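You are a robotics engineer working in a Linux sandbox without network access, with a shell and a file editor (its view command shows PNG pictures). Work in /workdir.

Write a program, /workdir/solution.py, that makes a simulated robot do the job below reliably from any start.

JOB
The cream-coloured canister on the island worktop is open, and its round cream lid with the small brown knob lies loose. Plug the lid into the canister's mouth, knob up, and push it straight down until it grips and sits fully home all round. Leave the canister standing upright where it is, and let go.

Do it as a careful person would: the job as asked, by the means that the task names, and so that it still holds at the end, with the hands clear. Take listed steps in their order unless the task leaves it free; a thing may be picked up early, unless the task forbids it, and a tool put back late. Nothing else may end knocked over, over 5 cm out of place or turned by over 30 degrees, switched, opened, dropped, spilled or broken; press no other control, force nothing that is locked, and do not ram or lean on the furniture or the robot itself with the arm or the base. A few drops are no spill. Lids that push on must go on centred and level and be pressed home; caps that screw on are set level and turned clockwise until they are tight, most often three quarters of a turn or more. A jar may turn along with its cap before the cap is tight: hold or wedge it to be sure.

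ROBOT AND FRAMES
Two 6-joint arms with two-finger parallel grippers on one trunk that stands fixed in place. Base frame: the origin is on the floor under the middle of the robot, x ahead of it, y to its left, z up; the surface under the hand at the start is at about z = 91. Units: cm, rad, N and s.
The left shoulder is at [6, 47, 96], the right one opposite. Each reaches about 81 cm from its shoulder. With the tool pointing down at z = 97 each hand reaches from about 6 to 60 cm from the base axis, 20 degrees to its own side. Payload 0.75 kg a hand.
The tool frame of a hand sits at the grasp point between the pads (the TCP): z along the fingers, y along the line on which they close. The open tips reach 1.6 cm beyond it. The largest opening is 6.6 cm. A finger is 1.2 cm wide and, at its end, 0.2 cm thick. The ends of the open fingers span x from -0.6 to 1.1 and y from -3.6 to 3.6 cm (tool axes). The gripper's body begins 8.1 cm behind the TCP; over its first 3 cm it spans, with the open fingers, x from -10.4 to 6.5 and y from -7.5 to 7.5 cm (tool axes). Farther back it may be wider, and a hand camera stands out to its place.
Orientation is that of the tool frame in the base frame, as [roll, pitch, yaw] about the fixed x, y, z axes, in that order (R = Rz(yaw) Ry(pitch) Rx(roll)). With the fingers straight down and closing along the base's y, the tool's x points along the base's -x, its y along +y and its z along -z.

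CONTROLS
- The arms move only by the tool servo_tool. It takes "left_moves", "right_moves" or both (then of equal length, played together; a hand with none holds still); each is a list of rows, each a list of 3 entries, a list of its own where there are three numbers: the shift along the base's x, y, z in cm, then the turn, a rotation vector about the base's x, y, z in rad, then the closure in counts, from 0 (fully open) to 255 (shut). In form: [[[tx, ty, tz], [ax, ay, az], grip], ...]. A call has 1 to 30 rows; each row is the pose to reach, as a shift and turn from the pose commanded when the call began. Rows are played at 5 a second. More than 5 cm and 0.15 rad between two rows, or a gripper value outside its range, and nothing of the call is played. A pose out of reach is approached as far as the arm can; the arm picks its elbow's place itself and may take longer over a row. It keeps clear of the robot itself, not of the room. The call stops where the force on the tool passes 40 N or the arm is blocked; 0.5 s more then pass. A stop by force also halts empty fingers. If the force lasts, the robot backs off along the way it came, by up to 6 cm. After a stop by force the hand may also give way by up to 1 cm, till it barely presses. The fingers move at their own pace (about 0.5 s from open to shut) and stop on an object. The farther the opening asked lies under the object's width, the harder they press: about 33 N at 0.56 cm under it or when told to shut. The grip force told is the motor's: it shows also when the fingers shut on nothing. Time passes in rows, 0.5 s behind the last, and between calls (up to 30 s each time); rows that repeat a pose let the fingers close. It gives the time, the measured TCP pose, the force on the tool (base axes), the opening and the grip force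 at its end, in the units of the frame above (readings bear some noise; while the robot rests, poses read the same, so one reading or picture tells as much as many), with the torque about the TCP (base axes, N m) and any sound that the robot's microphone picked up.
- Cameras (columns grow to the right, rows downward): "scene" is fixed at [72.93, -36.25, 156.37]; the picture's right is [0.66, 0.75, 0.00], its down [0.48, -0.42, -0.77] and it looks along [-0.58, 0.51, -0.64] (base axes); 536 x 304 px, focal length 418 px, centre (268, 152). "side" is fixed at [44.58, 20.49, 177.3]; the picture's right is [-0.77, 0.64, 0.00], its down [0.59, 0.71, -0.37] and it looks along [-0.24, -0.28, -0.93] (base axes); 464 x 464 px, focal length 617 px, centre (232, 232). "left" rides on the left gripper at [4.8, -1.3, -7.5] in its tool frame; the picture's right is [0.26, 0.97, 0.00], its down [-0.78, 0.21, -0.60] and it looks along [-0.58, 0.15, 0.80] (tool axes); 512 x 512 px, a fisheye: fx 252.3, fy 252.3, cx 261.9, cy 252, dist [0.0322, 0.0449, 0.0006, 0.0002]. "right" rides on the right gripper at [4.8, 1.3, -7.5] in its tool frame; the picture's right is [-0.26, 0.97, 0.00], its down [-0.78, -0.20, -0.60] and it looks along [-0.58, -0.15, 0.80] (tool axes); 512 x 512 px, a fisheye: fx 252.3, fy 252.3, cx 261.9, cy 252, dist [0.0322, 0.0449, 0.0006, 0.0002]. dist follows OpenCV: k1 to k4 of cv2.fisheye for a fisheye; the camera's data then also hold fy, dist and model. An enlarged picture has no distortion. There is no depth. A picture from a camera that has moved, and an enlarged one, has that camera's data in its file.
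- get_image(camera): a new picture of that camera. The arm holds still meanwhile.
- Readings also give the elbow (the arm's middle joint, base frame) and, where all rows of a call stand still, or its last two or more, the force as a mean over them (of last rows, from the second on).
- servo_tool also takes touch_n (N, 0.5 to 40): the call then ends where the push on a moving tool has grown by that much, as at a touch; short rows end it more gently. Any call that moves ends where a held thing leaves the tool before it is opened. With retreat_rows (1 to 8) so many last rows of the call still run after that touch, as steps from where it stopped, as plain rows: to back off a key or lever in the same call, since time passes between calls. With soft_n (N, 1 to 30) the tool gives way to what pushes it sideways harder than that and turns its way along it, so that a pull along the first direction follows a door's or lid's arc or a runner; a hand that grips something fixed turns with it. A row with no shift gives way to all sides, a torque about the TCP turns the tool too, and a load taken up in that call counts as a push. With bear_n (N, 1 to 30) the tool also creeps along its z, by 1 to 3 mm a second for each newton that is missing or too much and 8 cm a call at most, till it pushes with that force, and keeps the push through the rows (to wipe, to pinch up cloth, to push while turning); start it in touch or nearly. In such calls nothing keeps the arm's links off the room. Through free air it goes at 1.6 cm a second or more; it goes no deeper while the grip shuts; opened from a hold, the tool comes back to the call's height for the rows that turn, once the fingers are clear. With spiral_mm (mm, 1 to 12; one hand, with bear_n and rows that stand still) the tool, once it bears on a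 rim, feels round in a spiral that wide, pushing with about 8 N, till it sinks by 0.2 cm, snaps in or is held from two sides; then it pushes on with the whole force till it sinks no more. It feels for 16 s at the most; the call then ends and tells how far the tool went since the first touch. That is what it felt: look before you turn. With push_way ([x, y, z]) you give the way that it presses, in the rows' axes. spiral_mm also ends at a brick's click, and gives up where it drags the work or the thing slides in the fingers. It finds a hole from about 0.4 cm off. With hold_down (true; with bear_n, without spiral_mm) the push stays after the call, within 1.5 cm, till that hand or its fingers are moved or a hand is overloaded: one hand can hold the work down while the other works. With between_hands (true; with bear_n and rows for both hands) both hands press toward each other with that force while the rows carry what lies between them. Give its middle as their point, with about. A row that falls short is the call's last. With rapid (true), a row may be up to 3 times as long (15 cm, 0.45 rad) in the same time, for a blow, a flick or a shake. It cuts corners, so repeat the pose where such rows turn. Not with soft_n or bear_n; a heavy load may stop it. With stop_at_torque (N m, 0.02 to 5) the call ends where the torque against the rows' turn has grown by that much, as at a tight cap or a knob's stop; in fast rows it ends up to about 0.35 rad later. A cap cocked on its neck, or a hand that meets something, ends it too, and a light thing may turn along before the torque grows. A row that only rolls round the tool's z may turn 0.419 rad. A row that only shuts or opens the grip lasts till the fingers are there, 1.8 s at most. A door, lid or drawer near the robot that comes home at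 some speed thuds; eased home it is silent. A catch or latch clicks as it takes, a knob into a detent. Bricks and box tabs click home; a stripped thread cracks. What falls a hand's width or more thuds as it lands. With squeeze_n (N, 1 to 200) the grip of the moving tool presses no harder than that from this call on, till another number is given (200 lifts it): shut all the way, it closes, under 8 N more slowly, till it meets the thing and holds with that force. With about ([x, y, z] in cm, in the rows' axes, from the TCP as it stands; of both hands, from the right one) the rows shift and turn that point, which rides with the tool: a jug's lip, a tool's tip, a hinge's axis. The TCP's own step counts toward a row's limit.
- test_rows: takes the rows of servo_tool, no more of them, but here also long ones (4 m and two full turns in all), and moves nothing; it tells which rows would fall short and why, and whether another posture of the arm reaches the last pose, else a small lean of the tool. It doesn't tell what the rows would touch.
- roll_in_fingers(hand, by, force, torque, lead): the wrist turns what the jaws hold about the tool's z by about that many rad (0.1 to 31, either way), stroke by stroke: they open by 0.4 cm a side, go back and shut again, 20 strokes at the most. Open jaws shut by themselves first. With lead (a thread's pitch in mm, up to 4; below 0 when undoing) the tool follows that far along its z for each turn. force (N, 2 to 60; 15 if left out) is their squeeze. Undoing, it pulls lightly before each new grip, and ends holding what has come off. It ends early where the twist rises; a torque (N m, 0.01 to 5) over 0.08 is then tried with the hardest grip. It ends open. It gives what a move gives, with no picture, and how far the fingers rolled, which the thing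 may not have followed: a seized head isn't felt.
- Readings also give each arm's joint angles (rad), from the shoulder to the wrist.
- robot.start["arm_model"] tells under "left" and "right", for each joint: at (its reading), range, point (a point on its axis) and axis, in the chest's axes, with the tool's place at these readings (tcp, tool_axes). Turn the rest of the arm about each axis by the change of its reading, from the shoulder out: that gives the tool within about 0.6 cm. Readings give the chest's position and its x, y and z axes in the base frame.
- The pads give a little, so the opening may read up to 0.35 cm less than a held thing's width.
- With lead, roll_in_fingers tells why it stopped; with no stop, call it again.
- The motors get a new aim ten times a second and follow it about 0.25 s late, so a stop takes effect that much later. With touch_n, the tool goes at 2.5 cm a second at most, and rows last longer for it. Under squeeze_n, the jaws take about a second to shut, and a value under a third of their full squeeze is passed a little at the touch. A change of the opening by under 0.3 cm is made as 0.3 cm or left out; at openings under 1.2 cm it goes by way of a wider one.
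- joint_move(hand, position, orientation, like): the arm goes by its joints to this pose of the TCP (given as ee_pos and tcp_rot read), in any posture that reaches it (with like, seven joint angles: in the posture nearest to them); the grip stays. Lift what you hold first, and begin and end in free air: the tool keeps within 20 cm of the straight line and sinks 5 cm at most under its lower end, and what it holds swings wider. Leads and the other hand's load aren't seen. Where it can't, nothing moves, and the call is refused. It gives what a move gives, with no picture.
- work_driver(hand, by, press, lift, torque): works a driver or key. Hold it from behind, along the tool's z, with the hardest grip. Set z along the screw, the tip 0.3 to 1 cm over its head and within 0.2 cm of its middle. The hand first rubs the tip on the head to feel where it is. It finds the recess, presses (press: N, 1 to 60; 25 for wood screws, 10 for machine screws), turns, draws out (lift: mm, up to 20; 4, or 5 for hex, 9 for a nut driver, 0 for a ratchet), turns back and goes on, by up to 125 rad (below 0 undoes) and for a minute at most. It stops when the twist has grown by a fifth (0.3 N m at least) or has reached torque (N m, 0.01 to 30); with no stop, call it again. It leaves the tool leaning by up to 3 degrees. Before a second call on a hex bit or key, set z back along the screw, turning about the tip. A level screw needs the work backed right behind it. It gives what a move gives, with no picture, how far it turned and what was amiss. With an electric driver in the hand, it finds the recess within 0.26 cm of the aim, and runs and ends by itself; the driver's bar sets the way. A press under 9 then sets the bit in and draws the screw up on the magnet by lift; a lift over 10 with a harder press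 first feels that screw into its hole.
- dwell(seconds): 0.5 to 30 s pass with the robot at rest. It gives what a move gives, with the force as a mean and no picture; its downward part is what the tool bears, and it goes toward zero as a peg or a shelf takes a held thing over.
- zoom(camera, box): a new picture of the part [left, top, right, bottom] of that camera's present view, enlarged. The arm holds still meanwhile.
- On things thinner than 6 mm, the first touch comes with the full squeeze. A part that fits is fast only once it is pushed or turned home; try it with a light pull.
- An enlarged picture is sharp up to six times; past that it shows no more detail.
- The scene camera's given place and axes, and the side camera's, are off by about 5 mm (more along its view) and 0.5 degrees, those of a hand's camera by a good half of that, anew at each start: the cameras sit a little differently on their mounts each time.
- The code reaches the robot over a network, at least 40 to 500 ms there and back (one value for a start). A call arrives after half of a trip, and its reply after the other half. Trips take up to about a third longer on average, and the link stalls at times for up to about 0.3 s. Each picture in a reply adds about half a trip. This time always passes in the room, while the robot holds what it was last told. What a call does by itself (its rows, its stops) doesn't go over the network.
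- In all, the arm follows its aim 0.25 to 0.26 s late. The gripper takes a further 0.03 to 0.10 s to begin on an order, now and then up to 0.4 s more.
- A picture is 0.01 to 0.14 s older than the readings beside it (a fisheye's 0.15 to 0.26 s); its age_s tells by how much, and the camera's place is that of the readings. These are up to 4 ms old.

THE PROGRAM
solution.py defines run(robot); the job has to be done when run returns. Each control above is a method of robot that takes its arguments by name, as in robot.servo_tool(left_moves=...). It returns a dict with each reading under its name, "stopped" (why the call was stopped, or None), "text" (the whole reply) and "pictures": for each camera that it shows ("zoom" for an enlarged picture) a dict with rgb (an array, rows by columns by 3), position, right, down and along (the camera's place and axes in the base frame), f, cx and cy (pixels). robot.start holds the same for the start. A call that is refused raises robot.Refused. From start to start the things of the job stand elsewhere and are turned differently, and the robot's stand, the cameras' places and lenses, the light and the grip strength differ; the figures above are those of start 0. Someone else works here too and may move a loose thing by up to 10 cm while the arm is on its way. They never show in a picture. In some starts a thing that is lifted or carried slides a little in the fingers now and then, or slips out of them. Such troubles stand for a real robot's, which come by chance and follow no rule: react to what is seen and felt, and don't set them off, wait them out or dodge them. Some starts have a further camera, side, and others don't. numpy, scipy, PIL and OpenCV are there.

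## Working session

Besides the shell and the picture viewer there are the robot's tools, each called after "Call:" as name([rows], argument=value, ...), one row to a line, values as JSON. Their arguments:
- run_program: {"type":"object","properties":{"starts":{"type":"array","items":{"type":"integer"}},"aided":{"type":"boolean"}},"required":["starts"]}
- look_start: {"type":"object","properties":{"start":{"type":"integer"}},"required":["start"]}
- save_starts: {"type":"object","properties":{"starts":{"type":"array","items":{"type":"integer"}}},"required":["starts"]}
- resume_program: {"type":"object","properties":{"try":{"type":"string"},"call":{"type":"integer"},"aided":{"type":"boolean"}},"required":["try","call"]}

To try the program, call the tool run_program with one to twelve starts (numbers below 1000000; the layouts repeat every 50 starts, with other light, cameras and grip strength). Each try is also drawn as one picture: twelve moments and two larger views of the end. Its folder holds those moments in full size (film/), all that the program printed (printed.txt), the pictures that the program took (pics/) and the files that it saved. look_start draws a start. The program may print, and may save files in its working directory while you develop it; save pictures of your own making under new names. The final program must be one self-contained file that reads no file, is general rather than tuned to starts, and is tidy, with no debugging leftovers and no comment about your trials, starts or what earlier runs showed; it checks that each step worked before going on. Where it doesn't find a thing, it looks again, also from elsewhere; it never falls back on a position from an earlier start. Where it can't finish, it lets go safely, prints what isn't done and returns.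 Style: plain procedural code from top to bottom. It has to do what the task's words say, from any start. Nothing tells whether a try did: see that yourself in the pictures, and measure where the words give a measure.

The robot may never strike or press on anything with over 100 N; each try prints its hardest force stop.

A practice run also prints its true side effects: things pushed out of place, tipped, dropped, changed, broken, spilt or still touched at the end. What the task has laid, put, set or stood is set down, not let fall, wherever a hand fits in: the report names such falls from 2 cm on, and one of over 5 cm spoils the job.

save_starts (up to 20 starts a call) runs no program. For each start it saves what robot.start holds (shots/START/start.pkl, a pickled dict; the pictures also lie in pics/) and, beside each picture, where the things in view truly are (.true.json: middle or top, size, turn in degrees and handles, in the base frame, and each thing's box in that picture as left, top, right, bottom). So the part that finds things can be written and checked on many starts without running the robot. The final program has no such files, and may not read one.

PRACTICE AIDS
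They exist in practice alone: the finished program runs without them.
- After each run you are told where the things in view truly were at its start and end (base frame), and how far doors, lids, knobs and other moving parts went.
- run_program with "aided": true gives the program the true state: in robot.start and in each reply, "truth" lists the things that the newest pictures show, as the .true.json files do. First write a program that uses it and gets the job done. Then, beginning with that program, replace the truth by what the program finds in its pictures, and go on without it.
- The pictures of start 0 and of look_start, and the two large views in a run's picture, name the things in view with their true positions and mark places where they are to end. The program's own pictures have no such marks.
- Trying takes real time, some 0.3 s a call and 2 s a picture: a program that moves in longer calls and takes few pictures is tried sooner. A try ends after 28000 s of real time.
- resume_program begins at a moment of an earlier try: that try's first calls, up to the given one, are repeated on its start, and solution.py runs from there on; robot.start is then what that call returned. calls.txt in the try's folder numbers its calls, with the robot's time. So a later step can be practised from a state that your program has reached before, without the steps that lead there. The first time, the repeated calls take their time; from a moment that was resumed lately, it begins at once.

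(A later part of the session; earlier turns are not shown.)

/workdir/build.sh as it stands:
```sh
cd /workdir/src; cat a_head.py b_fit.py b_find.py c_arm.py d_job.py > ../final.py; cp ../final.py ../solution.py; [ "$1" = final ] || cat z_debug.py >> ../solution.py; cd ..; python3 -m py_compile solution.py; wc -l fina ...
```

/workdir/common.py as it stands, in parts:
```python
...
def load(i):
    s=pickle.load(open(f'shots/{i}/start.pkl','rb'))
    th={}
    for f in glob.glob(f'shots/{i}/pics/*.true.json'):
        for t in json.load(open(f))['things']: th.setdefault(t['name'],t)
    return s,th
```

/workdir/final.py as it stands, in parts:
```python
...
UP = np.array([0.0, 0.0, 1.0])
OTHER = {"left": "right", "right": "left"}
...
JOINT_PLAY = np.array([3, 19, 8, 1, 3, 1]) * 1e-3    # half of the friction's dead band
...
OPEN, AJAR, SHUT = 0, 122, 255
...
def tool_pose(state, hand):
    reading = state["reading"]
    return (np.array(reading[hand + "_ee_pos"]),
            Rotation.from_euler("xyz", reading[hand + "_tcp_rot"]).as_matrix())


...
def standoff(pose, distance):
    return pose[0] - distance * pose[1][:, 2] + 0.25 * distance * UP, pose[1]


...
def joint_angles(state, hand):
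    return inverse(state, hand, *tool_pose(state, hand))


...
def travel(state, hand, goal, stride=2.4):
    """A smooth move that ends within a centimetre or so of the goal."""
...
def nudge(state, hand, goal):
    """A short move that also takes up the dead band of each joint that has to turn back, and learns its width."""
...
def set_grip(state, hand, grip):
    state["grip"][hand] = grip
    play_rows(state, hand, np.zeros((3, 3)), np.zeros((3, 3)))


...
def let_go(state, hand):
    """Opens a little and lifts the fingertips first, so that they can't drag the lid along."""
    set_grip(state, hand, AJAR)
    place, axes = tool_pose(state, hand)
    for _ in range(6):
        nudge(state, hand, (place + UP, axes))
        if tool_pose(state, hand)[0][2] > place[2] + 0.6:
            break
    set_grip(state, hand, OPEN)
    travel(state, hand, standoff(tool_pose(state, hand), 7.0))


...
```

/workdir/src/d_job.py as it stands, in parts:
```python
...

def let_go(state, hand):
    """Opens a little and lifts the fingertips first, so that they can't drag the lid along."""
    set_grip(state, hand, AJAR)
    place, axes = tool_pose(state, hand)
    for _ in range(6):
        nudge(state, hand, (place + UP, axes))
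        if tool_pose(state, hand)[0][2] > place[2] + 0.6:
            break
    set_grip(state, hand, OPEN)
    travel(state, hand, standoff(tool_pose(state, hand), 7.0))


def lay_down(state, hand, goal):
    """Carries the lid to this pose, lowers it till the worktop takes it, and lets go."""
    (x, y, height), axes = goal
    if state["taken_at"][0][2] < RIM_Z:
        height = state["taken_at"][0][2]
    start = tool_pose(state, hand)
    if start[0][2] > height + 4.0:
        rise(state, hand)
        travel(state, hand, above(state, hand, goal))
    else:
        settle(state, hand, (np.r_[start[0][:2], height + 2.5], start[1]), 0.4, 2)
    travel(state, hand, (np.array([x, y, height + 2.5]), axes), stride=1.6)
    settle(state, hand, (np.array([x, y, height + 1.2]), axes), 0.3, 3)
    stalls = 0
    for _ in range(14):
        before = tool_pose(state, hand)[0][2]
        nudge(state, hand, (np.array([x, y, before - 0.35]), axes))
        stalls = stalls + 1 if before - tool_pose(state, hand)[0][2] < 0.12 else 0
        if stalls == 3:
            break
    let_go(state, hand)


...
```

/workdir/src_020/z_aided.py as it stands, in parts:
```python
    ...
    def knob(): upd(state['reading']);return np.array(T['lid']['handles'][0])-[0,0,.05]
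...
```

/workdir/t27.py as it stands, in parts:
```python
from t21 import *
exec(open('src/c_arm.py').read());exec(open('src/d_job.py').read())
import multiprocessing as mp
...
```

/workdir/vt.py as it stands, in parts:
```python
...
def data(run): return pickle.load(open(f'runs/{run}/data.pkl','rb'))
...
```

```bash
cd /workdir && for r in 024 025 026 027 028 029 030; do echo == $r; head -c 1500 runs/${r}_start362/printed.txt; done; ls shots | head -60 | tr '\n' ' '
```

```text
== 024
{'t': 127.4, 'heard': None, 'stopped': None, 'right_ee_pos': [52.76, -20.89, 107.89], 'right_tcp_rot': [-2.927, 0.653, -2.475], 'right_ft_force': [4.8, 3.3, 7.0], 'right_gripper_width': 1.88}
[{'name': 'lid', 'centre': [52.9, -20.1, 105.7], 'size': [11.2, 11.2, 4.4], 'yaw': 148.0, 'tilt': 1, 'foot_top_z': [103.4, 108.0], 'handles': [[52.9, -20.1, 107.4]]}]
== 025
{'t': 132.7, 'heard': 'snap', 'stopped': None, 'right_ee_pos': [52.86, -20.91, 107.5], 'right_tcp_rot': [-2.922, 0.658, -2.472], 'right_ft_force': [8.8, 5.8, 12.4], 'right_gripper_width': 1.88}
[{'name': 'lid', 'centre': [53.0, -20.1, 105.3], 'size': [11.2, 11.2, 4.4], 'yaw': 148.0, 'tilt': 1, 'foot_top_z': [103.0, 107.6], 'handles': [[53.0, -20.1, 107.1]]}]
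== 026
{'t': 184.0, 'heard': None, 'stopped': None, 'right_ee_pos': [53.17, -21.31, 107.9], 'right_tcp_rot': [-3.105, 0.81, -2.604], 'right_ft_force': [17.7, 2.6, 34.1], 'right_gripper_width': 1.95}
[{'name': 'lid', 'centre': [53.1, -20.1, 105.4], 'size': [11.2, 11.2, 4.4], 'yaw': 145.0, 'tilt': 0, 'foot_top_z': [103.2, 107.6], 'handles': [[53.1, -20.1, 107.1]]}]
== 027
{'t': 133.6, 'heard': None, 'stopped': None, 'right_ee_pos': [52.87, -20.96, 107.48], 'right_tcp_rot': [-2.915, 0.669, -2.466], 'right_ft_force': [8.9, 6.0, 15.1], 'right_gripper_width': 1.88}
[{'name': 'canister', 'centre': [53.0, -20.1, 97.8], 'size': [10.6, 10.6, 13.5], 'yaw': -34.0, 'tilt': 0, 'foot_top_z': [91.0, 104.6]}, {'name': 'lid', 'centre': [53.0, -20.1, 105.3], 'size': [11.2, 11.2, 4.4], 'yaw': 148.0, 'tilt': 1, 'foot_top_z': [103.1, 107.6], 'handles': [[53.0, -20.1, 107.1]]}]
== 028
{'t': 134.9, 'heard': None, 'stopped': None, 'right_ee_pos': [53.1, -21.41, 107.68], 'right_tcp_rot': [-2.913, 0.676, -2.475], 'right_ft_force': [4.9, 1.0, 9.5], 'right_gripper_width': 3.39}
[{'name': 'canister', 'centre': [52.9, -20.1, 97.8], 'size': [10.6, 10.6, 13.5], 'yaw': -34.0, 'tilt': 0, 'foot_top_z': [91.0, 104.6]}, {'name': 'lid', 'centre': [52.9, -20.0, 105.3], 'size': [11.2, 11.2, 4.4], 'yaw': 148.0, 'tilt': 0, 'foot_top_z': [103.1, 107.6], 'handles': [[52.9, -20.0, 107.1]]}]
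== 029
{'t': 136.0, 'heard': None, 'stopped': None, 'right_ee_pos': [52.69, -21.15, 107.78], 'right_tcp_rot': [-2.927, 0.653, -2.48], 'right_ft_force': [-14.2, -10.0, -7.1], 'right_gripper_width': 3.48}
[{'name': 'canister', 'centre': [52.9, -20.1, 97.7], 'size': [10.6, 10.6, 13.5], 'yaw': -34.0, 'tilt': 0, 'foot_top_z': [91.0, 104.5]}, {'name': 'lid', 'centre': [52.9, -20.1, 105.3], 'size': [11.2, 11.2, 4.4], 'yaw': 148.0, 'tilt': 0, 'foot_top_z': [103.1, 107.5], 'handles': [[52.9, -20.1, 107.0]]}]
== 030
{'t': 140.2, 'heard': None, 'stopped': None, 'right_ee_pos': [49.19, -22.78, 116.32], 'right_tcp_rot': [-2.904, 0.686, -2.477], 'right_ft_force': [0.8, -0.8, -8.2], 'right_gripper_width': 6.59}
[{'name': 'canister', 'centre': [52.9, -20.1, 97.7], 'size': [10.6, 10.6, 13.5], 'yaw': -34.0, 'tilt': 0, 'foot_top_z': [91.0, 104.5]}, {'name': 'lid', 'centre': [52.9, -20.1, 105.4], 'size': [11.2, 11.2, 4.4], 'yaw': 148.0, 'tilt': 0, 'foot_top_z': [103.2, 107.6], 'handles': [[52.9, -20.1, 107.2]]}]
0 1 10 11 12 13 14 15 16 17 18 19 2 20 21 22 23 24 25 26 27 28 29 3 30 31 32 33 34 35 36 37 38 39 4 40 41 42 43 44 45 46 47 48 49 5 6 7 8 9 
```

```bash
cd /workdir && cp -r src src_023 && python3 - <<'E'
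import re
s=open('src/d_job.py').read()
old='''    """Opens a little and lifts the fingertips first, so that they can't drag the lid along."""
    set_grip(state, hand, AJAR)
    place, axes = tool_pose(state, hand)
    for _ in range(6):
        nudge(state, hand, (place + UP, axes))
        if tool_pose(state, hand)[0][2] > place[2] + 0.6:
            break
'''
new='''    """Opens a little and lifts the fingertips first, in line with the knob, so that they can't drag the lid along."""
    place, axes = tool_pose(state, hand)
    set_grip(state, hand, AJAR)
    place[2] = tool_pose(state, hand)[0][2]
    for _ in range(6):
        nudge(state, hand, (place + UP, axes))
        if tool_pose(state, hand)[0][2] > place[2] + 0.6:
            break
'''
assert old in s
open('src/d_job.py','w').write(s.replace(old,new))
E
sh build.sh final
cat > mkprobe.py <<'E'
import pickle,sys
st=pickle.load(open('shots/12/start.pkl','rb'))
hand=sys.argv[1]
src=open('final.py').read()
src+=f'''
MODEL={st['arm_model']!r}
_play = play_rows
def play_rows(state, hand, shifts, turns):
    _play(state, hand, shifts, turns)
    r = state["reading"]
    place, axes = tool_pose(state, hand)
    z = state["robot"].zoom(camera="scene", box=[0, 0, 536, 304]) if False else r
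    print(r["t"], "cmd", np.round(shifts[-1], 2), "grip", state["grip"][hand], "at", place, "side %.2f up %.2f" % ((place - state["p0"]) @ (axes[:, 1] * [1, 1, 0]), (place - state["p0"])[2]), "F", r[hand + "_ft_force"], r[hand + "_gripper_width"], r.get("heard"))
def run(robot):
    hand = {hand!r}
    state = {{"robot": robot, "reading": robot.start, "model": MODEL, "chest": np.array(robot.start["chest position"]),
             "grip": dict.fromkeys(OTHER, OPEN), "play": dict.fromkeys(OTHER, JOINT_PLAY), "aim": {{}}, "seated": True}}
    state["grip"][hand] = SHUT
    state["aim"][hand] = joint_angles(state, hand)
    state["p0"] = tool_pose(state, hand)[0]
    print(state["p0"], np.degrees(np.arcsin(tool_pose(state, hand)[1][2, 1])))
    let_go(state, hand)
'''
open('solution.py','w').write(src)
E
python3 mkprobe.py right
```

```text
1170 final.py
```

Call:
resume_program(try="023_start362", call=158, aided=true)

```text
start 362: the program ran to its end; ended at 140 s after 5 calls; force stops 0; side effects: none; picture: runs/042_start362/film.png
truly, at the start (base frame, cm): canister middle [52.9, -20.1, 97.7], turned -34.0 degrees; lid middle [50.0, 12.0, 93.2], turned 180.0 degrees
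truly, at the end (base frame, cm): canister middle [52.9, -20.1, 97.7], turned -34.0 degrees; lid middle [52.9, -20.1, 105.3], turned 148.0 degrees; candied orange slice middle [76.0, -10.3, 96.3], turned -53.0 degrees; candied orange slice middle [75.0, -6.1, 97.1], turned 80.0 degrees; candied orange slice middle [76.2, -5.5, 96.4], turned 18.0 degrees; candied orange slice middle [80.0, -14.4, 96.1], turned -92.0 degrees; candied orange slice middle [80.0, -8.4, 95.6], turned -118.0 degrees; candied orange slice middle [83.5, -10.6, 95.6], turned -26.0 degrees; candied orange slice middle [84.8, -15.4, 96.2], turned -161.0 degrees; white plate middle [83.1, -8.7, 96.4], turned 180.0 degrees; candied orange slice middle [81.9, -4.8, 95.6], turned 175.0 degrees
[ 52.87 -20.96 107.48] -10.150342840184106
135.0 cmd [0. 0. 0.] grip 122 at [ 53.09 -21.41 107.7 ] side -0.49 up 0.22 F [4.6, 1.2, 9.3] 3.39 None
135.8 cmd [0.02 0.6  0.49] grip 122 at [ 52.94 -21.05 107.8 ] side -0.11 up 0.32 F [-12.1, -11.0, -3.9] 3.43 None
137.2 cmd [-0.43 -0.15  3.01] grip 122 at [ 52.63 -20.49 108.37] side 0.52 up 0.89 F [6.8, 3.6, -2.4] 3.48 None
138.6 cmd [0. 0. 0.] grip 0 at [ 52.6  -20.48 108.46] side 0.54 up 0.98 F [8.6, 4.2, -1.4] 6.58 None
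140.0 cmd [-4.25 -1.43  7.13] grip 0 at [ 48.68 -21.63 115.76] side 1.55 up 8.28 F [1.5, -0.8, -9.0] 6.58 None
```

```bash
cd /workdir && python3 - <<'E'
s=open('src/d_job.py').read()
i=s.index('def let_go'); j=s.index('def lay_down')
new='''def let_go(state, hand):
    """Opens a little, eases off, opens wide and lifts: so the fingertips neither drag the lid nor catch its knob."""
    set_grip(state, hand, AJAR)
    place, axes = tool_pose(state, hand)
    nudge(state, hand, (place + UP, axes))
    set_grip(state, hand, OPEN)
    for _ in range(5):
        if tool_pose(state, hand)[0][2] > place[2] + 0.6:
            break
        nudge(state, hand, (place + UP, axes))
    travel(state, hand, standoff(tool_pose(state, hand), 7.0))


'''
open('src/d_job.py','w').write(s[:i]+new+s[j:])
E
sh build.sh final; python3 mkprobe.py right
```

```text
1170 final.py
```

Call:
resume_program(try="023_start362", call=158, aided=true)

```text
start 362: the program ran to its end; ended at 139 s after 4 calls; force stops 0; side effects: none; picture: runs/043_start362/film.png
truly, at the start (base frame, cm): canister middle [52.9, -20.1, 97.7], turned -34.0 degrees; lid middle [50.0, 12.0, 93.2], turned 180.0 degrees
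truly, at the end (base frame, cm): canister middle [52.9, -20.1, 97.7], turned -34.0 degrees; lid middle [52.9, -20.1, 105.3], turned 148.0 degrees; candied orange slice middle [76.0, -10.3, 96.3], turned -53.0 degrees; candied orange slice middle [75.0, -6.1, 97.1], turned 80.0 degrees; candied orange slice middle [76.2, -5.5, 96.4], turned 18.0 degrees; candied orange slice middle [80.0, -14.4, 96.1], turned -92.0 degrees; candied orange slice middle [80.0, -8.4, 95.6], turned -118.0 degrees; candied orange slice middle [84.8, -15.4, 96.2], turned -161.0 degrees; candied orange slice middle [83.5, -10.6, 95.6], turned -26.0 degrees; white plate middle [83.1, -8.7, 96.4], turned 180.0 degrees; candied orange slice middle [81.9, -4.8, 95.6], turned 175.0 degrees; candied orange slice middle [87.8, -7.6, 95.6], turned 41.0 degrees
[ 52.87 -20.96 107.48] -10.150342840184106
134.9 cmd [0. 0. 0.] grip 122 at [ 53.09 -21.41 107.7 ] side -0.49 up 0.22 F [4.6, 1.2, 9.3] 3.39 None
136.1 cmd [0.1  0.06 1.22] grip 122 at [ 52.75 -21.13 107.87] side -0.08 up 0.39 F [-11.5, -8.5, -6.2] 3.48 None
137.5 cmd [0. 0. 0.] grip 0 at [ 52.93 -21.18 108.33] side -0.22 up 0.85 F [-5.0, -3.9, 0.5] 6.54 None
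138.9 cmd [-4.26 -1.38  7.13] grip 0 at [ 49.19 -22.09 113.43] side 0.87 up 5.95 F [-0.1, -1.4, -7.9] 6.58 None
```

```bash
cd /workdir && python3 - <<'E'
s=open('src/d_job.py').read()
i=s.index('def let_go'); j=s.index('def lay_down')
new='''def let_go(state, hand):
    """Opens a little, eases off, opens wide and lifts: so the fingertips neither drag the lid nor catch its knob."""
    for grip, tries in ((AJAR, 1), (OPEN, 6)):
        set_grip(state, hand, grip)
        place, axes = tool_pose(state, hand)
        for _ in range(tries):
            nudge(state, hand, (place + UP, axes))
            if tool_pose(state, hand)[0][2] > place[2] + 0.6:
                break
    travel(state, hand, standoff(tool_pose(state, hand), 7.0))


'''
open('src/d_job.py','w').write(s[:i]+new+s[j:])
E
sh build.sh final; python3 mkprobe.py right
```

```text
1169 final.py
```

Call:
resume_program(try="023_start362", call=158, aided=true)

```text
start 362: the program ran to its end; ended at 140 s after 5 calls; force stops 0; side effects: none; picture: runs/044_start362/film.png
truly, at the start (base frame, cm): canister middle [52.9, -20.1, 97.7], turned -34.0 degrees; lid middle [50.0, 12.0, 93.2], turned 180.0 degrees
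truly, at the end (base frame, cm): canister middle [52.9, -20.1, 97.7], turned -34.0 degrees; lid middle [52.9, -20.1, 105.3], turned 148.0 degrees; candied orange slice middle [76.0, -10.3, 96.3], turned -53.0 degrees; candied orange slice middle [75.0, -6.1, 97.1], turned 80.0 degrees; candied orange slice middle [76.2, -5.5, 96.4], turned 18.0 degrees; candied orange slice middle [80.0, -14.4, 96.1], turned -92.0 degrees; candied orange slice middle [80.0, -8.4, 95.6], turned -118.0 degrees; candied orange slice middle [84.8, -15.4, 96.2], turned -161.0 degrees; candied orange slice middle [83.5, -10.6, 95.6], turned -26.0 degrees; white plate middle [83.1, -8.7, 96.4], turned 180.0 degrees; candied orange slice middle [81.9, -4.8, 95.6], turned 175.0 degrees
[ 52.87 -20.96 107.48] -10.150342840184106
134.9 cmd [0. 0. 0.] grip 122 at [ 53.09 -21.41 107.7 ] side -0.49 up 0.22 F [4.6, 1.2, 9.3] 3.39 None
136.1 cmd [0.1  0.06 1.22] grip 122 at [ 52.75 -21.13 107.87] side -0.08 up 0.39 F [-11.5, -8.5, -6.2] 3.48 None
137.5 cmd [0. 0. 0.] grip 0 at [ 52.93 -21.18 108.33] side -0.22 up 0.85 F [-5.0, -3.9, 0.5] 6.54 None
138.5 cmd [0.1  0.07 1.32] grip 0 at [ 52.85 -21.03 109.12] side -0.05 up 1.64 F [-14.8, -10.6, -7.4] 6.58 None
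139.9 cmd [-4.22 -1.42  7.15] grip 0 at [ 49.31 -21.97 114.78] side 0.92 up 7.30 F [1.4, -0.8, -8.9] 6.58 None
```

```bash
cd /workdir && sh build.sh && cat sm.py | head -50
```

```text
1169 final.py
import sys,glob,re
for d in sorted(glob.glob(f'runs/{sys.argv[1]}_start*'),key=lambda d:int(d.split('start')[1])):
    try: L=open(d+'/log.txt').read().splitlines()
    except Exception: print(d,'no log');continue
    o=[];ns=nw=0
    for l in L:
        w=l.split(' |')[0].split()
        if w[1]=='sight': ns+=1
        elif w[1]=='watch': nw+=1
        elif w[1] in('PLAN','SETBACK','HEARD','lay_down'):
            if ns or nw: o.append(f'[s{ns} w{nw}]');ns=nw=0
            o.append(w[0]+':'+(' '.join(w[2:4])+(' R' if w[4]!='None' else '') if w[1]=='PLAN' else 'laid' if w[1]=='lay_down' else ' '.join(w[1:])[:22].upper() if w[1]=='SETBACK' else w[2]))
    print(d[5:],' '.join(o),'END',L[-1].split()[0],L[-1].split('|')[-1])
```

Call:
run_program(starts=[401,402,403,404,406,407,408,410,412,415,419,420], aided=true)

```text
start 401: the program ran to its end; ended at 129 s after 111 calls; force stops 0; side effects: none; picture: runs/045_start401/film.png
truly, at the start (base frame, cm): canister middle [40.6, -3.7, 97.7], turned -159.0 degrees; lid middle [40.0, 22.0, 93.2], turned 180.0 degrees; candied orange slice middle [65.0, 3.9, 97.1], turned 80.0 degrees; candied orange slice middle [66.0, -0.3, 96.3], turned -53.0 degrees; candied orange slice middle [66.2, 4.5, 96.4], turned 18.0 degrees
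truly, at the end (base frame, cm): canister middle [40.6, -3.7, 97.7], turned -160.0 degrees; lid middle [40.6, -3.7, 105.3], turned -170.0 degrees
The lid is home on the canister.

start 402: the program ran to its end; ended at 222 s after 161 calls; force stops 0; side effects: none; picture: runs/045_start402/film.png
truly, at the start (base frame, cm): canister middle [44.9, -9.7, 97.7], turned 106.0 degrees; lid middle [55.0, 17.0, 93.2], turned 180.0 degrees
truly, at the end (base frame, cm): canister middle [45.0, -9.8, 97.7], turned 106.0 degrees; lid middle [45.0, -9.8, 105.3], turned -175.0 degrees
The lid is home on the canister.

start 403: the program ran to its end; ended at 104 s after 128 calls; force stops 0; side effects: none; picture: runs/045_start403/film.png
truly, at the start (base frame, cm): canister middle [39.1, -14.3, 97.7], turned 50.0 degrees; lid middle [45.0, 12.0, 93.2], turned 180.0 degrees; candied orange slice middle [70.0, -6.1, 97.1], turned 80.0 degrees; candied orange slice middle [71.0, -10.3, 96.3], turned -53.0 degrees
truly, at the end (base frame, cm): canister middle [39.1, -14.3, 97.7], turned 50.0 degrees; lid middle [39.1, -14.3, 105.3], turned -176.0 degrees; kitchen scale tare button middle [63.9, 49.0, 92.9], slid to -0.0 (shut 0.0, open 0.2)
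truly, parts that move: kitchen scale tare button slides from 0 (shut) to 2 (open) mm: -0 at the start, -0 to -0 on the way, -0 at the end
The lid is home on the canister.

start 404: the program ran to its end; ended at 98 s after 112 calls; force stops 0; side effects: none; picture: runs/045_start404/film.png
truly, at the start (base frame, cm): canister middle [44.9, -30.5, 97.7], turned 96.0 degrees; wooden tray middle [39.8, 69.5, 94.1], turned -90.0 degrees; kitchen scale tare button middle [58.9, 39.0, 92.9], slid to -0.0 (shut 0.0, open 0.2); candied orange slice middle [66.0, -20.3, 96.3], turned -53.0 degrees; candied orange slice middle [65.0, -16.1, 97.1], turned 80.0 degrees; kitchen scale middle [67.5, 44.5, 91.9], turned -90.0 degrees; candied orange slice middle [70.0, -24.4, 96.1], turned -92.0 degrees
truly, at the end (base frame, cm): canister middle [44.9, -30.5, 97.7], turned 96.0 degrees; lid middle [44.9, -30.5, 105.3], turned 153.0 degrees; kitchen scale tare button middle [58.9, 39.0, 92.9], slid to -0.0 (shut 0.0, open 0.2); wooden tray middle [39.8, 69.5, 94.1], turned -90.0 degrees; kitchen scale middle [67.5, 44.5, 91.9], turned -90.0 degrees
truly, parts that move: kitchen scale tare button slides from 0 (shut) to 2 (open) mm: -0 at the start, -0 to -0 on the way, -0 at the end
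The lid is home on the canister.

start 406: the program ran to its end; ended at 106 s after 125 calls; force stops 0; side effects: none; picture: runs/045_start406/film.png
truly, at the start (base frame, cm): canister middle [39.3, -4.0, 97.7], turned 145.0 degrees; lid middle [50.0, 12.0, 93.2], turned 180.0 degrees
truly, at the end (base frame, cm): canister middle [39.3, -4.0, 97.7], turned 145.0 degrees; lid middle [39.3, -4.0, 105.3], turned 177.0 degrees
The lid is home on the canister.

start 407: the program ran to its end; ended at 111 s after 124 calls; force stops 0; side effects: none; picture: runs/045_start407/film.png
truly, at the start (base frame, cm): canister middle [46.4, -12.1, 97.7], turned 49.0 degrees; lid middle [40.0, 12.0, 93.2], turned 180.0 degrees; candied orange slice middle [65.0, -6.1, 97.1], turned 80.0 degrees; candied orange slice middle [66.0, -10.3, 96.3], turned -53.0 degrees; candied orange slice middle [66.2, -5.5, 96.4], turned 18.0 degrees; candied orange slice middle [70.0, -14.4, 96.1], turned -92.0 degrees
truly, at the end (base frame, cm): canister middle [46.4, -12.1, 97.7], turned 49.0 degrees; lid middle [46.4, -12.1, 105.3], turned 161.0 degrees; kitchen scale tare button middle [58.9, 49.0, 92.9], slid to -0.0 (shut 0.0, open 0.2)
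truly, parts that move: kitchen scale tare button slides from 0 (shut) to 2 (open) mm: -0 at the start, -0 to -0 on the way, -0 at the end
The lid is home on the canister.

start 408: the program ran to its end; ended at 92 s after 117 calls; force stops 0; side effects: none; picture: runs/045_start408/film.png
truly, at the start (base frame, cm): canister middle [34.1, -16.0, 97.7], turned 125.0 degrees; lid middle [40.0, 12.0, 93.2], turned 180.0 degrees; kitchen scale tare button middle [58.9, 49.0, 92.9], slid to -0.0 (shut 0.0, open 0.2); wooden tray middle [39.8, 79.5, 94.1], turned -90.0 degrees; candied orange slice middle [65.0, -6.1, 97.1], turned 80.0 degrees; candied orange slice middle [66.0, -10.3, 96.3], turned -53.0 degrees; kitchen scale middle [67.5, 54.5, 91.9], turned -90.0 degrees
truly, at the end (base frame, cm): canister middle [34.2, -16.0, 97.7], turned 126.0 degrees; lid middle [34.2, -16.0, 105.3], turned -178.0 degrees; kitchen scale tare button middle [58.9, 49.0, 92.9], slid to -0.0 (shut 0.0, open 0.2)
truly, parts that move: kitchen scale tare button slides from 0 (shut) to 2 (open) mm: -0 at the start, -0 to -0 on the way, -0 at the end
The lid is home on the canister.

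start 410: the program ran to its end; ended at 85 s after 105 calls; force stops 0; side effects: none; picture: runs/045_start410/film.png
truly, at the start (base frame, cm): canister middle [52.3, -21.6, 97.7], turned -67.0 degrees; kitchen scale tare button middle [63.9, 49.0, 92.9], slid to -0.0 (shut 0.0, open 0.2); lid middle [45.0, 12.0, 93.2], turned 180.0 degrees; wooden tray middle [44.8, 79.5, 94.1], turned -90.0 degrees
truly, at the end (base frame, cm): canister middle [52.3, -21.6, 97.7], turned -67.0 degrees; lid middle [52.3, -21.6, 105.3], turned 152.0 degrees; kitchen scale tare button middle [63.9, 49.0, 92.9], slid to -0.0 (shut 0.0, open 0.2)
truly, parts that move: kitchen scale tare button slides from 0 (shut) to 2 (open) mm: -0 at the start, -0 to -0 on the way, -0 at the end
The lid is home on the canister.

start 412: the program ran to its end; ended at 239 s after 187 calls; force stops 0; side effects: none; picture: runs/045_start412/film.png
truly, at the start (base frame, cm): canister middle [52.9, -20.1, 97.7], turned -34.0 degrees; wooden tray middle [49.8, 79.5, 94.1], turned -90.0 degrees
truly, at the end (base frame, cm): canister middle [52.8, -19.8, 97.7], turned -34.0 degrees; lid middle [52.8, -19.8, 105.3], turned 146.0 degrees
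truly, parts that move: kitchen scale tare button slides from 0 (shut) to 2 (open) mm: -0 at the start, -0 to -0 on the way, -0 at the end
The lid is home on the canister.

start 415: the program ran to its end; ended at 120 s after 127 calls; force stops 0; side effects: none; picture: runs/045_start415/film.png
truly, at the start (base frame, cm): canister middle [30.0, -20.1, 97.7], turned -81.0 degrees; kitchen scale tare button middle [58.9, 49.0, 92.9], slid to -0.0 (shut 0.0, open 0.2); lid middle [40.0, 12.0, 93.2], turned 180.0 degrees; wooden tray middle [39.8, 79.5, 94.1], turned -90.0 degrees; candied orange slice middle [65.0, -6.1, 97.1], turned 80.0 degrees; candied orange slice middle [66.0, -10.3, 96.3], turned -53.0 degrees; candied orange slice middle [66.2, -5.5, 96.4], turned 18.0 degrees
truly, at the end (base frame, cm): canister middle [30.1, -20.0, 97.7], turned -81.0 degrees; lid middle [30.1, -20.0, 105.3], turned -162.0 degrees; kitchen scale tare button middle [58.9, 49.0, 92.9], slid to -0.0 (shut 0.0, open 0.2)
truly, parts that move: kitchen scale tare button slides from 0 (shut) to 2 (open) mm: -0 at the start, -0 to -0 on the way, -0 at the end
The lid is home on the canister.

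start 419: the program ran to its end; ended at 165 s after 124 calls; force stops 0; side effects: none; picture: runs/045_start419/film.png
truly, at the start (base frame, cm): canister middle [51.0, -18.5, 97.7], turned -151.0 degrees; lid middle [40.0, 12.0, 93.2], turned 180.0 degrees; candied orange slice middle [65.0, -6.1, 97.1], turned 80.0 degrees; candied orange slice middle [66.0, -10.3, 96.3], turned -53.0 degrees; candied orange slice middle [66.2, -5.5, 96.4], turned 18.0 degrees
truly, at the end (base frame, cm): canister middle [51.1, -18.5, 97.7], turned -151.0 degrees; lid middle [51.1, -18.5, 105.3], turned 152.0 degrees; kitchen scale tare button middle [58.9, 49.0, 92.9], slid to -0.0 (shut 0.0, open 0.2)
truly, parts that move: kitchen scale tare button slides from 0 (shut) to 2 (open) mm: -0 at the start, -0 to -0 on the way, -0 at the end
The lid is home on the canister.

start 420: the program ran to its end; ended at 198 s after 182 calls; force stops 0; side effects: none; picture: runs/045_start420/film.png
truly, at the start (base frame, cm): canister middle [58.5, -19.0, 97.7], turned -31.0 degrees; wooden tray middle [49.8, 79.5, 94.1], turned -90.0 degrees
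truly, at the end (base frame, cm): canister middle [58.5, -19.0, 97.7], turned -31.0 degrees; lid middle [58.5, -19.0, 105.3], turned 150.0 degrees
truly, parts that move: kitchen scale tare button slides from 0 (shut) to 2 (open) mm: -0 at the start, -0 to -0 on the way, -0 at the end
The lid is home on the canister.
```

```bash
cd /workdir && python3 sm.py 045; for d in runs/045_*; do echo == $d; grep -E "set_grip|let_go|HEARD|SETBACK" $d/log.txt | cut -c1-190 | tail -n +2 | awk '{print}' | grep -E "let_go|HEARD|SETBACK"; done
```

```text
045_start401 6:left 52 [s4 w8] 109:snap END 125  L[40.6, -3.7, 105.3]/0 C[40.6, -3.7]/0
045_start402 8:left 64 [s5 w15] 198:snap END 218  L[45.0, -9.8, 105.3]/0 C[45.0, -9.8]/0
045_start403 5:right 52 [s5 w10] 87:snap END 101  L[39.1, -14.3, 105.3]/0 C[39.1, -14.3]/0
045_start404 5:right 40 [s4 w8] 82:snap END 95  L[44.9, -30.5, 105.3]/0 C[44.9, -30.5]/0
045_start406 5:left 46 [s4 w10] 89:snap END 102  L[39.3, -4.0, 105.3]/0 C[39.3, -4.0]/0
045_start407 5:right 46 [s6 w8] 93:snap END 108  L[46.4, -12.1, 105.3]/0 C[46.4, -12.1]/0
045_start408 5:right 52 [s4 w8] 75:snap END 89  L[34.2, -16.0, 105.3]/0 C[34.2, -16.0]/0
045_start410 4:right 52 [s4 w7] 68:snap END 82  L[52.3, -21.6, 105.3]/0 C[52.3, -21.6]/0
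045_start412 8:left 40 R [s4 w0] 72:laid 86:right 40 [s4 w11] 214:snap END 236  L[52.8, -19.8, 105.3]/0 C[52.8, -19.8]/0
045_start415 5:right 52 [s5 w10] 101:snap END 117  L[30.1, -20.0, 105.3]/0 C[30.1, -20.0]/0
045_start419 8:right 46 [s4 w10] 143:snap END 162  L[51.1, -18.5, 105.3]/0 C[51.1, -18.5]/0
045_start420 6:left 40 R [s4 w0] 61:laid 72:right 46 [s4 w10] 180:snap END 195  L[58.5, -19.0, 105.3]/0 C[58.5, -19.0]/0
== runs/045_start401
109 HEARD snap  ft | L[40.6, -3.8, 105.3]/0 C[40.6, -3.8]/0
118 let_go left [37.68, 0.68, 114.72] F [10.2, -16.5, 6.6] w 6.57 snap | L[40.6, -3.7, 105.3]/0 C[40.6, -3.7]/0
== runs/045_start402
198 HEARD snap  ft | L[44.9, -9.7, 105.3]/1 C[44.9, -9.7]/0
209 let_go left [40.91, -4.58, 114.11] F [12.4, -16.4, 4.0] w 6.57 snap | L[45.0, -9.8, 105.3]/0 C[45.0, -9.8]/0
== runs/045_start403
87 HEARD snap  ft | L[39.3, -14.2, 105.4]/1 C[39.2, -14.2]/1
95 let_go right [34.75, -18.1, 115.14] F [1.1, 0.9, -9.4] w 6.59 snap | L[39.1, -14.3, 105.3]/0 C[39.1, -14.3]/0
== runs/045_start404
82 HEARD snap  ft | L[45.1, -30.4, 105.4]/1 C[45.0, -30.4]/1
89 let_go right [42.1, -33.87, 116.41] F [1.5, 2.1, -9.2] w 6.58 snap | L[44.9, -30.5, 105.3]/0 C[44.9, -30.5]/0
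== runs/045_start406
89 HEARD snap  ft | L[39.3, -4.0, 105.3]/1 C[39.3, -4.0]/0
96 let_go left [37.28, 1.4, 114.28] F [1.6, -2.6, -6.8] w 6.6 snap | L[39.3, -4.0, 105.3]/0 C[39.3, -4.0]/0
== runs/045_start407
93 HEARD snap  ft | L[46.6, -12.0, 105.4]/1 C[46.5, -12.0]/1
102 let_go right [42.53, -15.17, 114.03] F [-1.2, 1.0, -10.3] w 6.57 snap | L[46.4, -12.1, 105.3]/0 C[46.4, -12.1]/0
== runs/045_start408
75 HEARD snap  ft | L[34.0, -15.9, 105.4]/2 C[34.1, -16.0]/1
83 let_go right [30.71, -20.83, 114.26] F [2.2, 2.5, -7.5] w 6.59 snap | L[34.2, -16.0, 105.3]/0 C[34.2, -16.0]/0
== runs/045_start410
68 HEARD snap  ft | L[52.4, -21.6, 105.3]/0 C[52.3, -21.6]/0
76 let_go right [47.2, -23.8, 114.54] F [0.8, 0.1, -10.5] w 6.59 snap | L[52.3, -21.6, 105.3]/0 C[52.3, -21.6]/0
== runs/045_start412
72 let_go left [42.91, 6.19, 104.3] F [11.4, -13.6, 0.9] w 6.59  | L[45.4, 2.7, 93.2]/0 C[52.9, -20.1]/0
214 HEARD snap  ft | L[52.9, -20.1, 105.3]/1 C[52.9, -20.1]/0
227 let_go right [49.79, -22.6, 114.64] F [0.7, -0.1, -8.7] w 6.59 snap | L[52.8, -19.8, 105.3]/0 C[52.8, -19.8]/0
== runs/045_start415
101 HEARD snap  ft | L[30.0, -20.1, 105.3]/1 C[30.0, -20.1]/0
110 let_go right [26.62, -24.44, 114.62] F [1.5, 1.7, -8.3] w 6.59 snap | L[30.1, -20.0, 105.3]/0 C[30.1, -20.0]/0
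== runs/045_start419
143 HEARD snap  ft | L[51.2, -18.4, 105.3]/1 C[51.1, -18.5]/0
153 let_go right [47.21, -21.59, 114.44] F [1.1, 0.8, -7.6] w 6.55 snap | L[51.1, -18.5, 105.3]/0 C[51.1, -18.5]/0
== runs/045_start420
61 let_go left [45.07, 8.09, 104.34] F [11.0, -12.3, -0.2] w 6.6  | L[47.6, 4.4, 93.2]/0 C[58.5, -19.0]/0
180 HEARD snap  ft | L[58.5, -19.0, 105.3]/1 C[58.5, -19.0]/0
188 let_go right [54.36, -21.45, 113.99] F [3.4, 1.1, -7.4] w 6.54 snap | L[58.5, -19.0, 105.3]/0 C[58.5, -19.0]/0
```

```bash
cd /workdir && cat > t39.py <<'E'
import pickle,glob,sys,numpy as np
from scipy.spatial.transform import Rotation as Ro
np.set_printoptions(precision=2,suppress=True,linewidth=200)
for f in sorted(glob.glob(f'runs/{sys.argv[1]}*/data.pkl')):
    M=pickle.load(open(f,'rb'))['mov']
    for i,m in enumerate(M):
        if m['by']=='set_grip' and 'let_go' in m['ctx'] and 3<m['after']['gripper_width']<4:
            A=Ro.from_euler('xyz',m['before']['tcp_rot']).as_matrix();p=np.array(m['before']['ee_pos']);y=A[:,1]*[1,1,0];x=np.cross(y,[0,0,1])
            seq=[]
            for n in M[i:i+10]:
                d=np.array(n['after']['ee_pos'])-p;seq.append('%.1f/%.1f/%.1f%s%s'%(d@x,d@y,d[2],'O'*(n['by']=='set_grip'),n['heard'] or ''))
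                if n['by']=='travel': break
            print(f[5:-9],[c for c in m['ctx'] if c in('press_home','lay_down','free_the_hands')],np.degrees(np.arcsin(A[2,1])).round(1),m['before']['gripper_width'],m['before']['ft_force'][2],' '.join(seq))
E
python3 t39.py 045
```

```text
045_start401 ['press_home'] 4.6 1.98 14.9 -0.0/0.0/-0.1O -0.3/0.0/-0.1 -0.3/0.0/0.0O -0.3/0.1/0.9 -5.1/-0.1/7.1
045_start402 ['press_home'] 1.0 1.98 11.8 0.0/0.0/0.0O -0.2/0.1/-0.0 -0.1/0.1/0.1O -0.1/0.1/1.0 -6.0/0.0/6.3
045_start403 ['press_home'] -0.2 1.98 17.0 0.0/0.0/0.0O -0.4/-0.0/-0.2 -0.3/-0.1/-0.2O -0.3/-0.1/0.5 -5.4/0.1/6.7
045_start404 ['press_home'] 15.1 1.88 19.9 -0.1/-0.0/-0.5O -0.4/0.0/-0.5 -0.4/0.2/0.1O -0.5/0.1/0.9 -4.0/-1.5/7.6
045_start406 ['press_home'] 3.1 1.92 15.7 0.0/-0.0/-0.1O -0.2/-0.0/-0.1 -0.3/-0.2/-0.1O -0.4/-0.0/0.8 -4.8/-0.1/7.1
045_start407 ['press_home'] 0.4 1.98 17.5 -0.0/-0.1/-0.2O -0.4/-0.1/-0.2 -0.4/-0.1/-0.1O -0.5/-0.1/0.2 -0.4/-0.2/0.6 -5.0/-0.2/6.8
045_start408 ['press_home'] 0.6 2.0 18.2 -0.0/0.2/-0.3O -0.4/0.3/-0.3 -0.5/0.2/-0.4O -0.5/0.2/0.1 -0.5/0.1/0.2 -0.5/0.1/0.4 -5.6/0.1/7.0
045_start410 ['press_home'] 0.4 1.99 16.2 -0.0/0.1/0.0O -0.3/-0.0/-0.1 -0.3/-0.0/-0.1O -0.3/-0.0/0.5 -0.3/-0.0/0.7 -5.3/0.1/7.0
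045_start412 ['lay_down'] -0.2 1.95 12.3 -0.1/-0.2/-0.1O -0.5/-0.0/-0.1 -0.5/0.0/0.1O -0.4/0.0/1.1 -4.2/0.1/9.3
045_start412 ['press_home'] -1.5 1.91 15.4 -0.0/-0.3/-0.0O -0.3/-0.1/0.0 -0.1/-0.3/0.5O -0.2/-0.0/1.1 -3.7/0.1/6.8
045_start415 ['press_home'] -0.0 1.94 14.5 0.0/-0.0/-0.2O -0.2/0.1/-0.1 -0.2/0.1/-0.1O -0.2/0.1/0.4 -0.1/0.0/0.8 -5.2/-0.0/7.2
045_start419 ['press_home'] 0.6 1.97 15.3 -0.1/-0.2/-0.1O -0.4/-0.1/-0.0 -0.4/-0.0/0.1O -0.3/-0.1/0.8 -4.7/-0.1/7.1
045_start420 ['lay_down'] -0.2 2.01 8.0 -0.1/-0.1/-0.2O -0.4/0.1/0.1 -0.4/0.2/0.4O -0.3/0.2/1.0 -4.0/0.3/9.2
045_start420 ['press_home'] -10.2 1.95 13.6 0.0/0.1/-0.1O -0.2/0.1/0.1 -0.3/-0.0/0.2O -0.3/-0.0/0.9 -4.6/0.8/7.0
```

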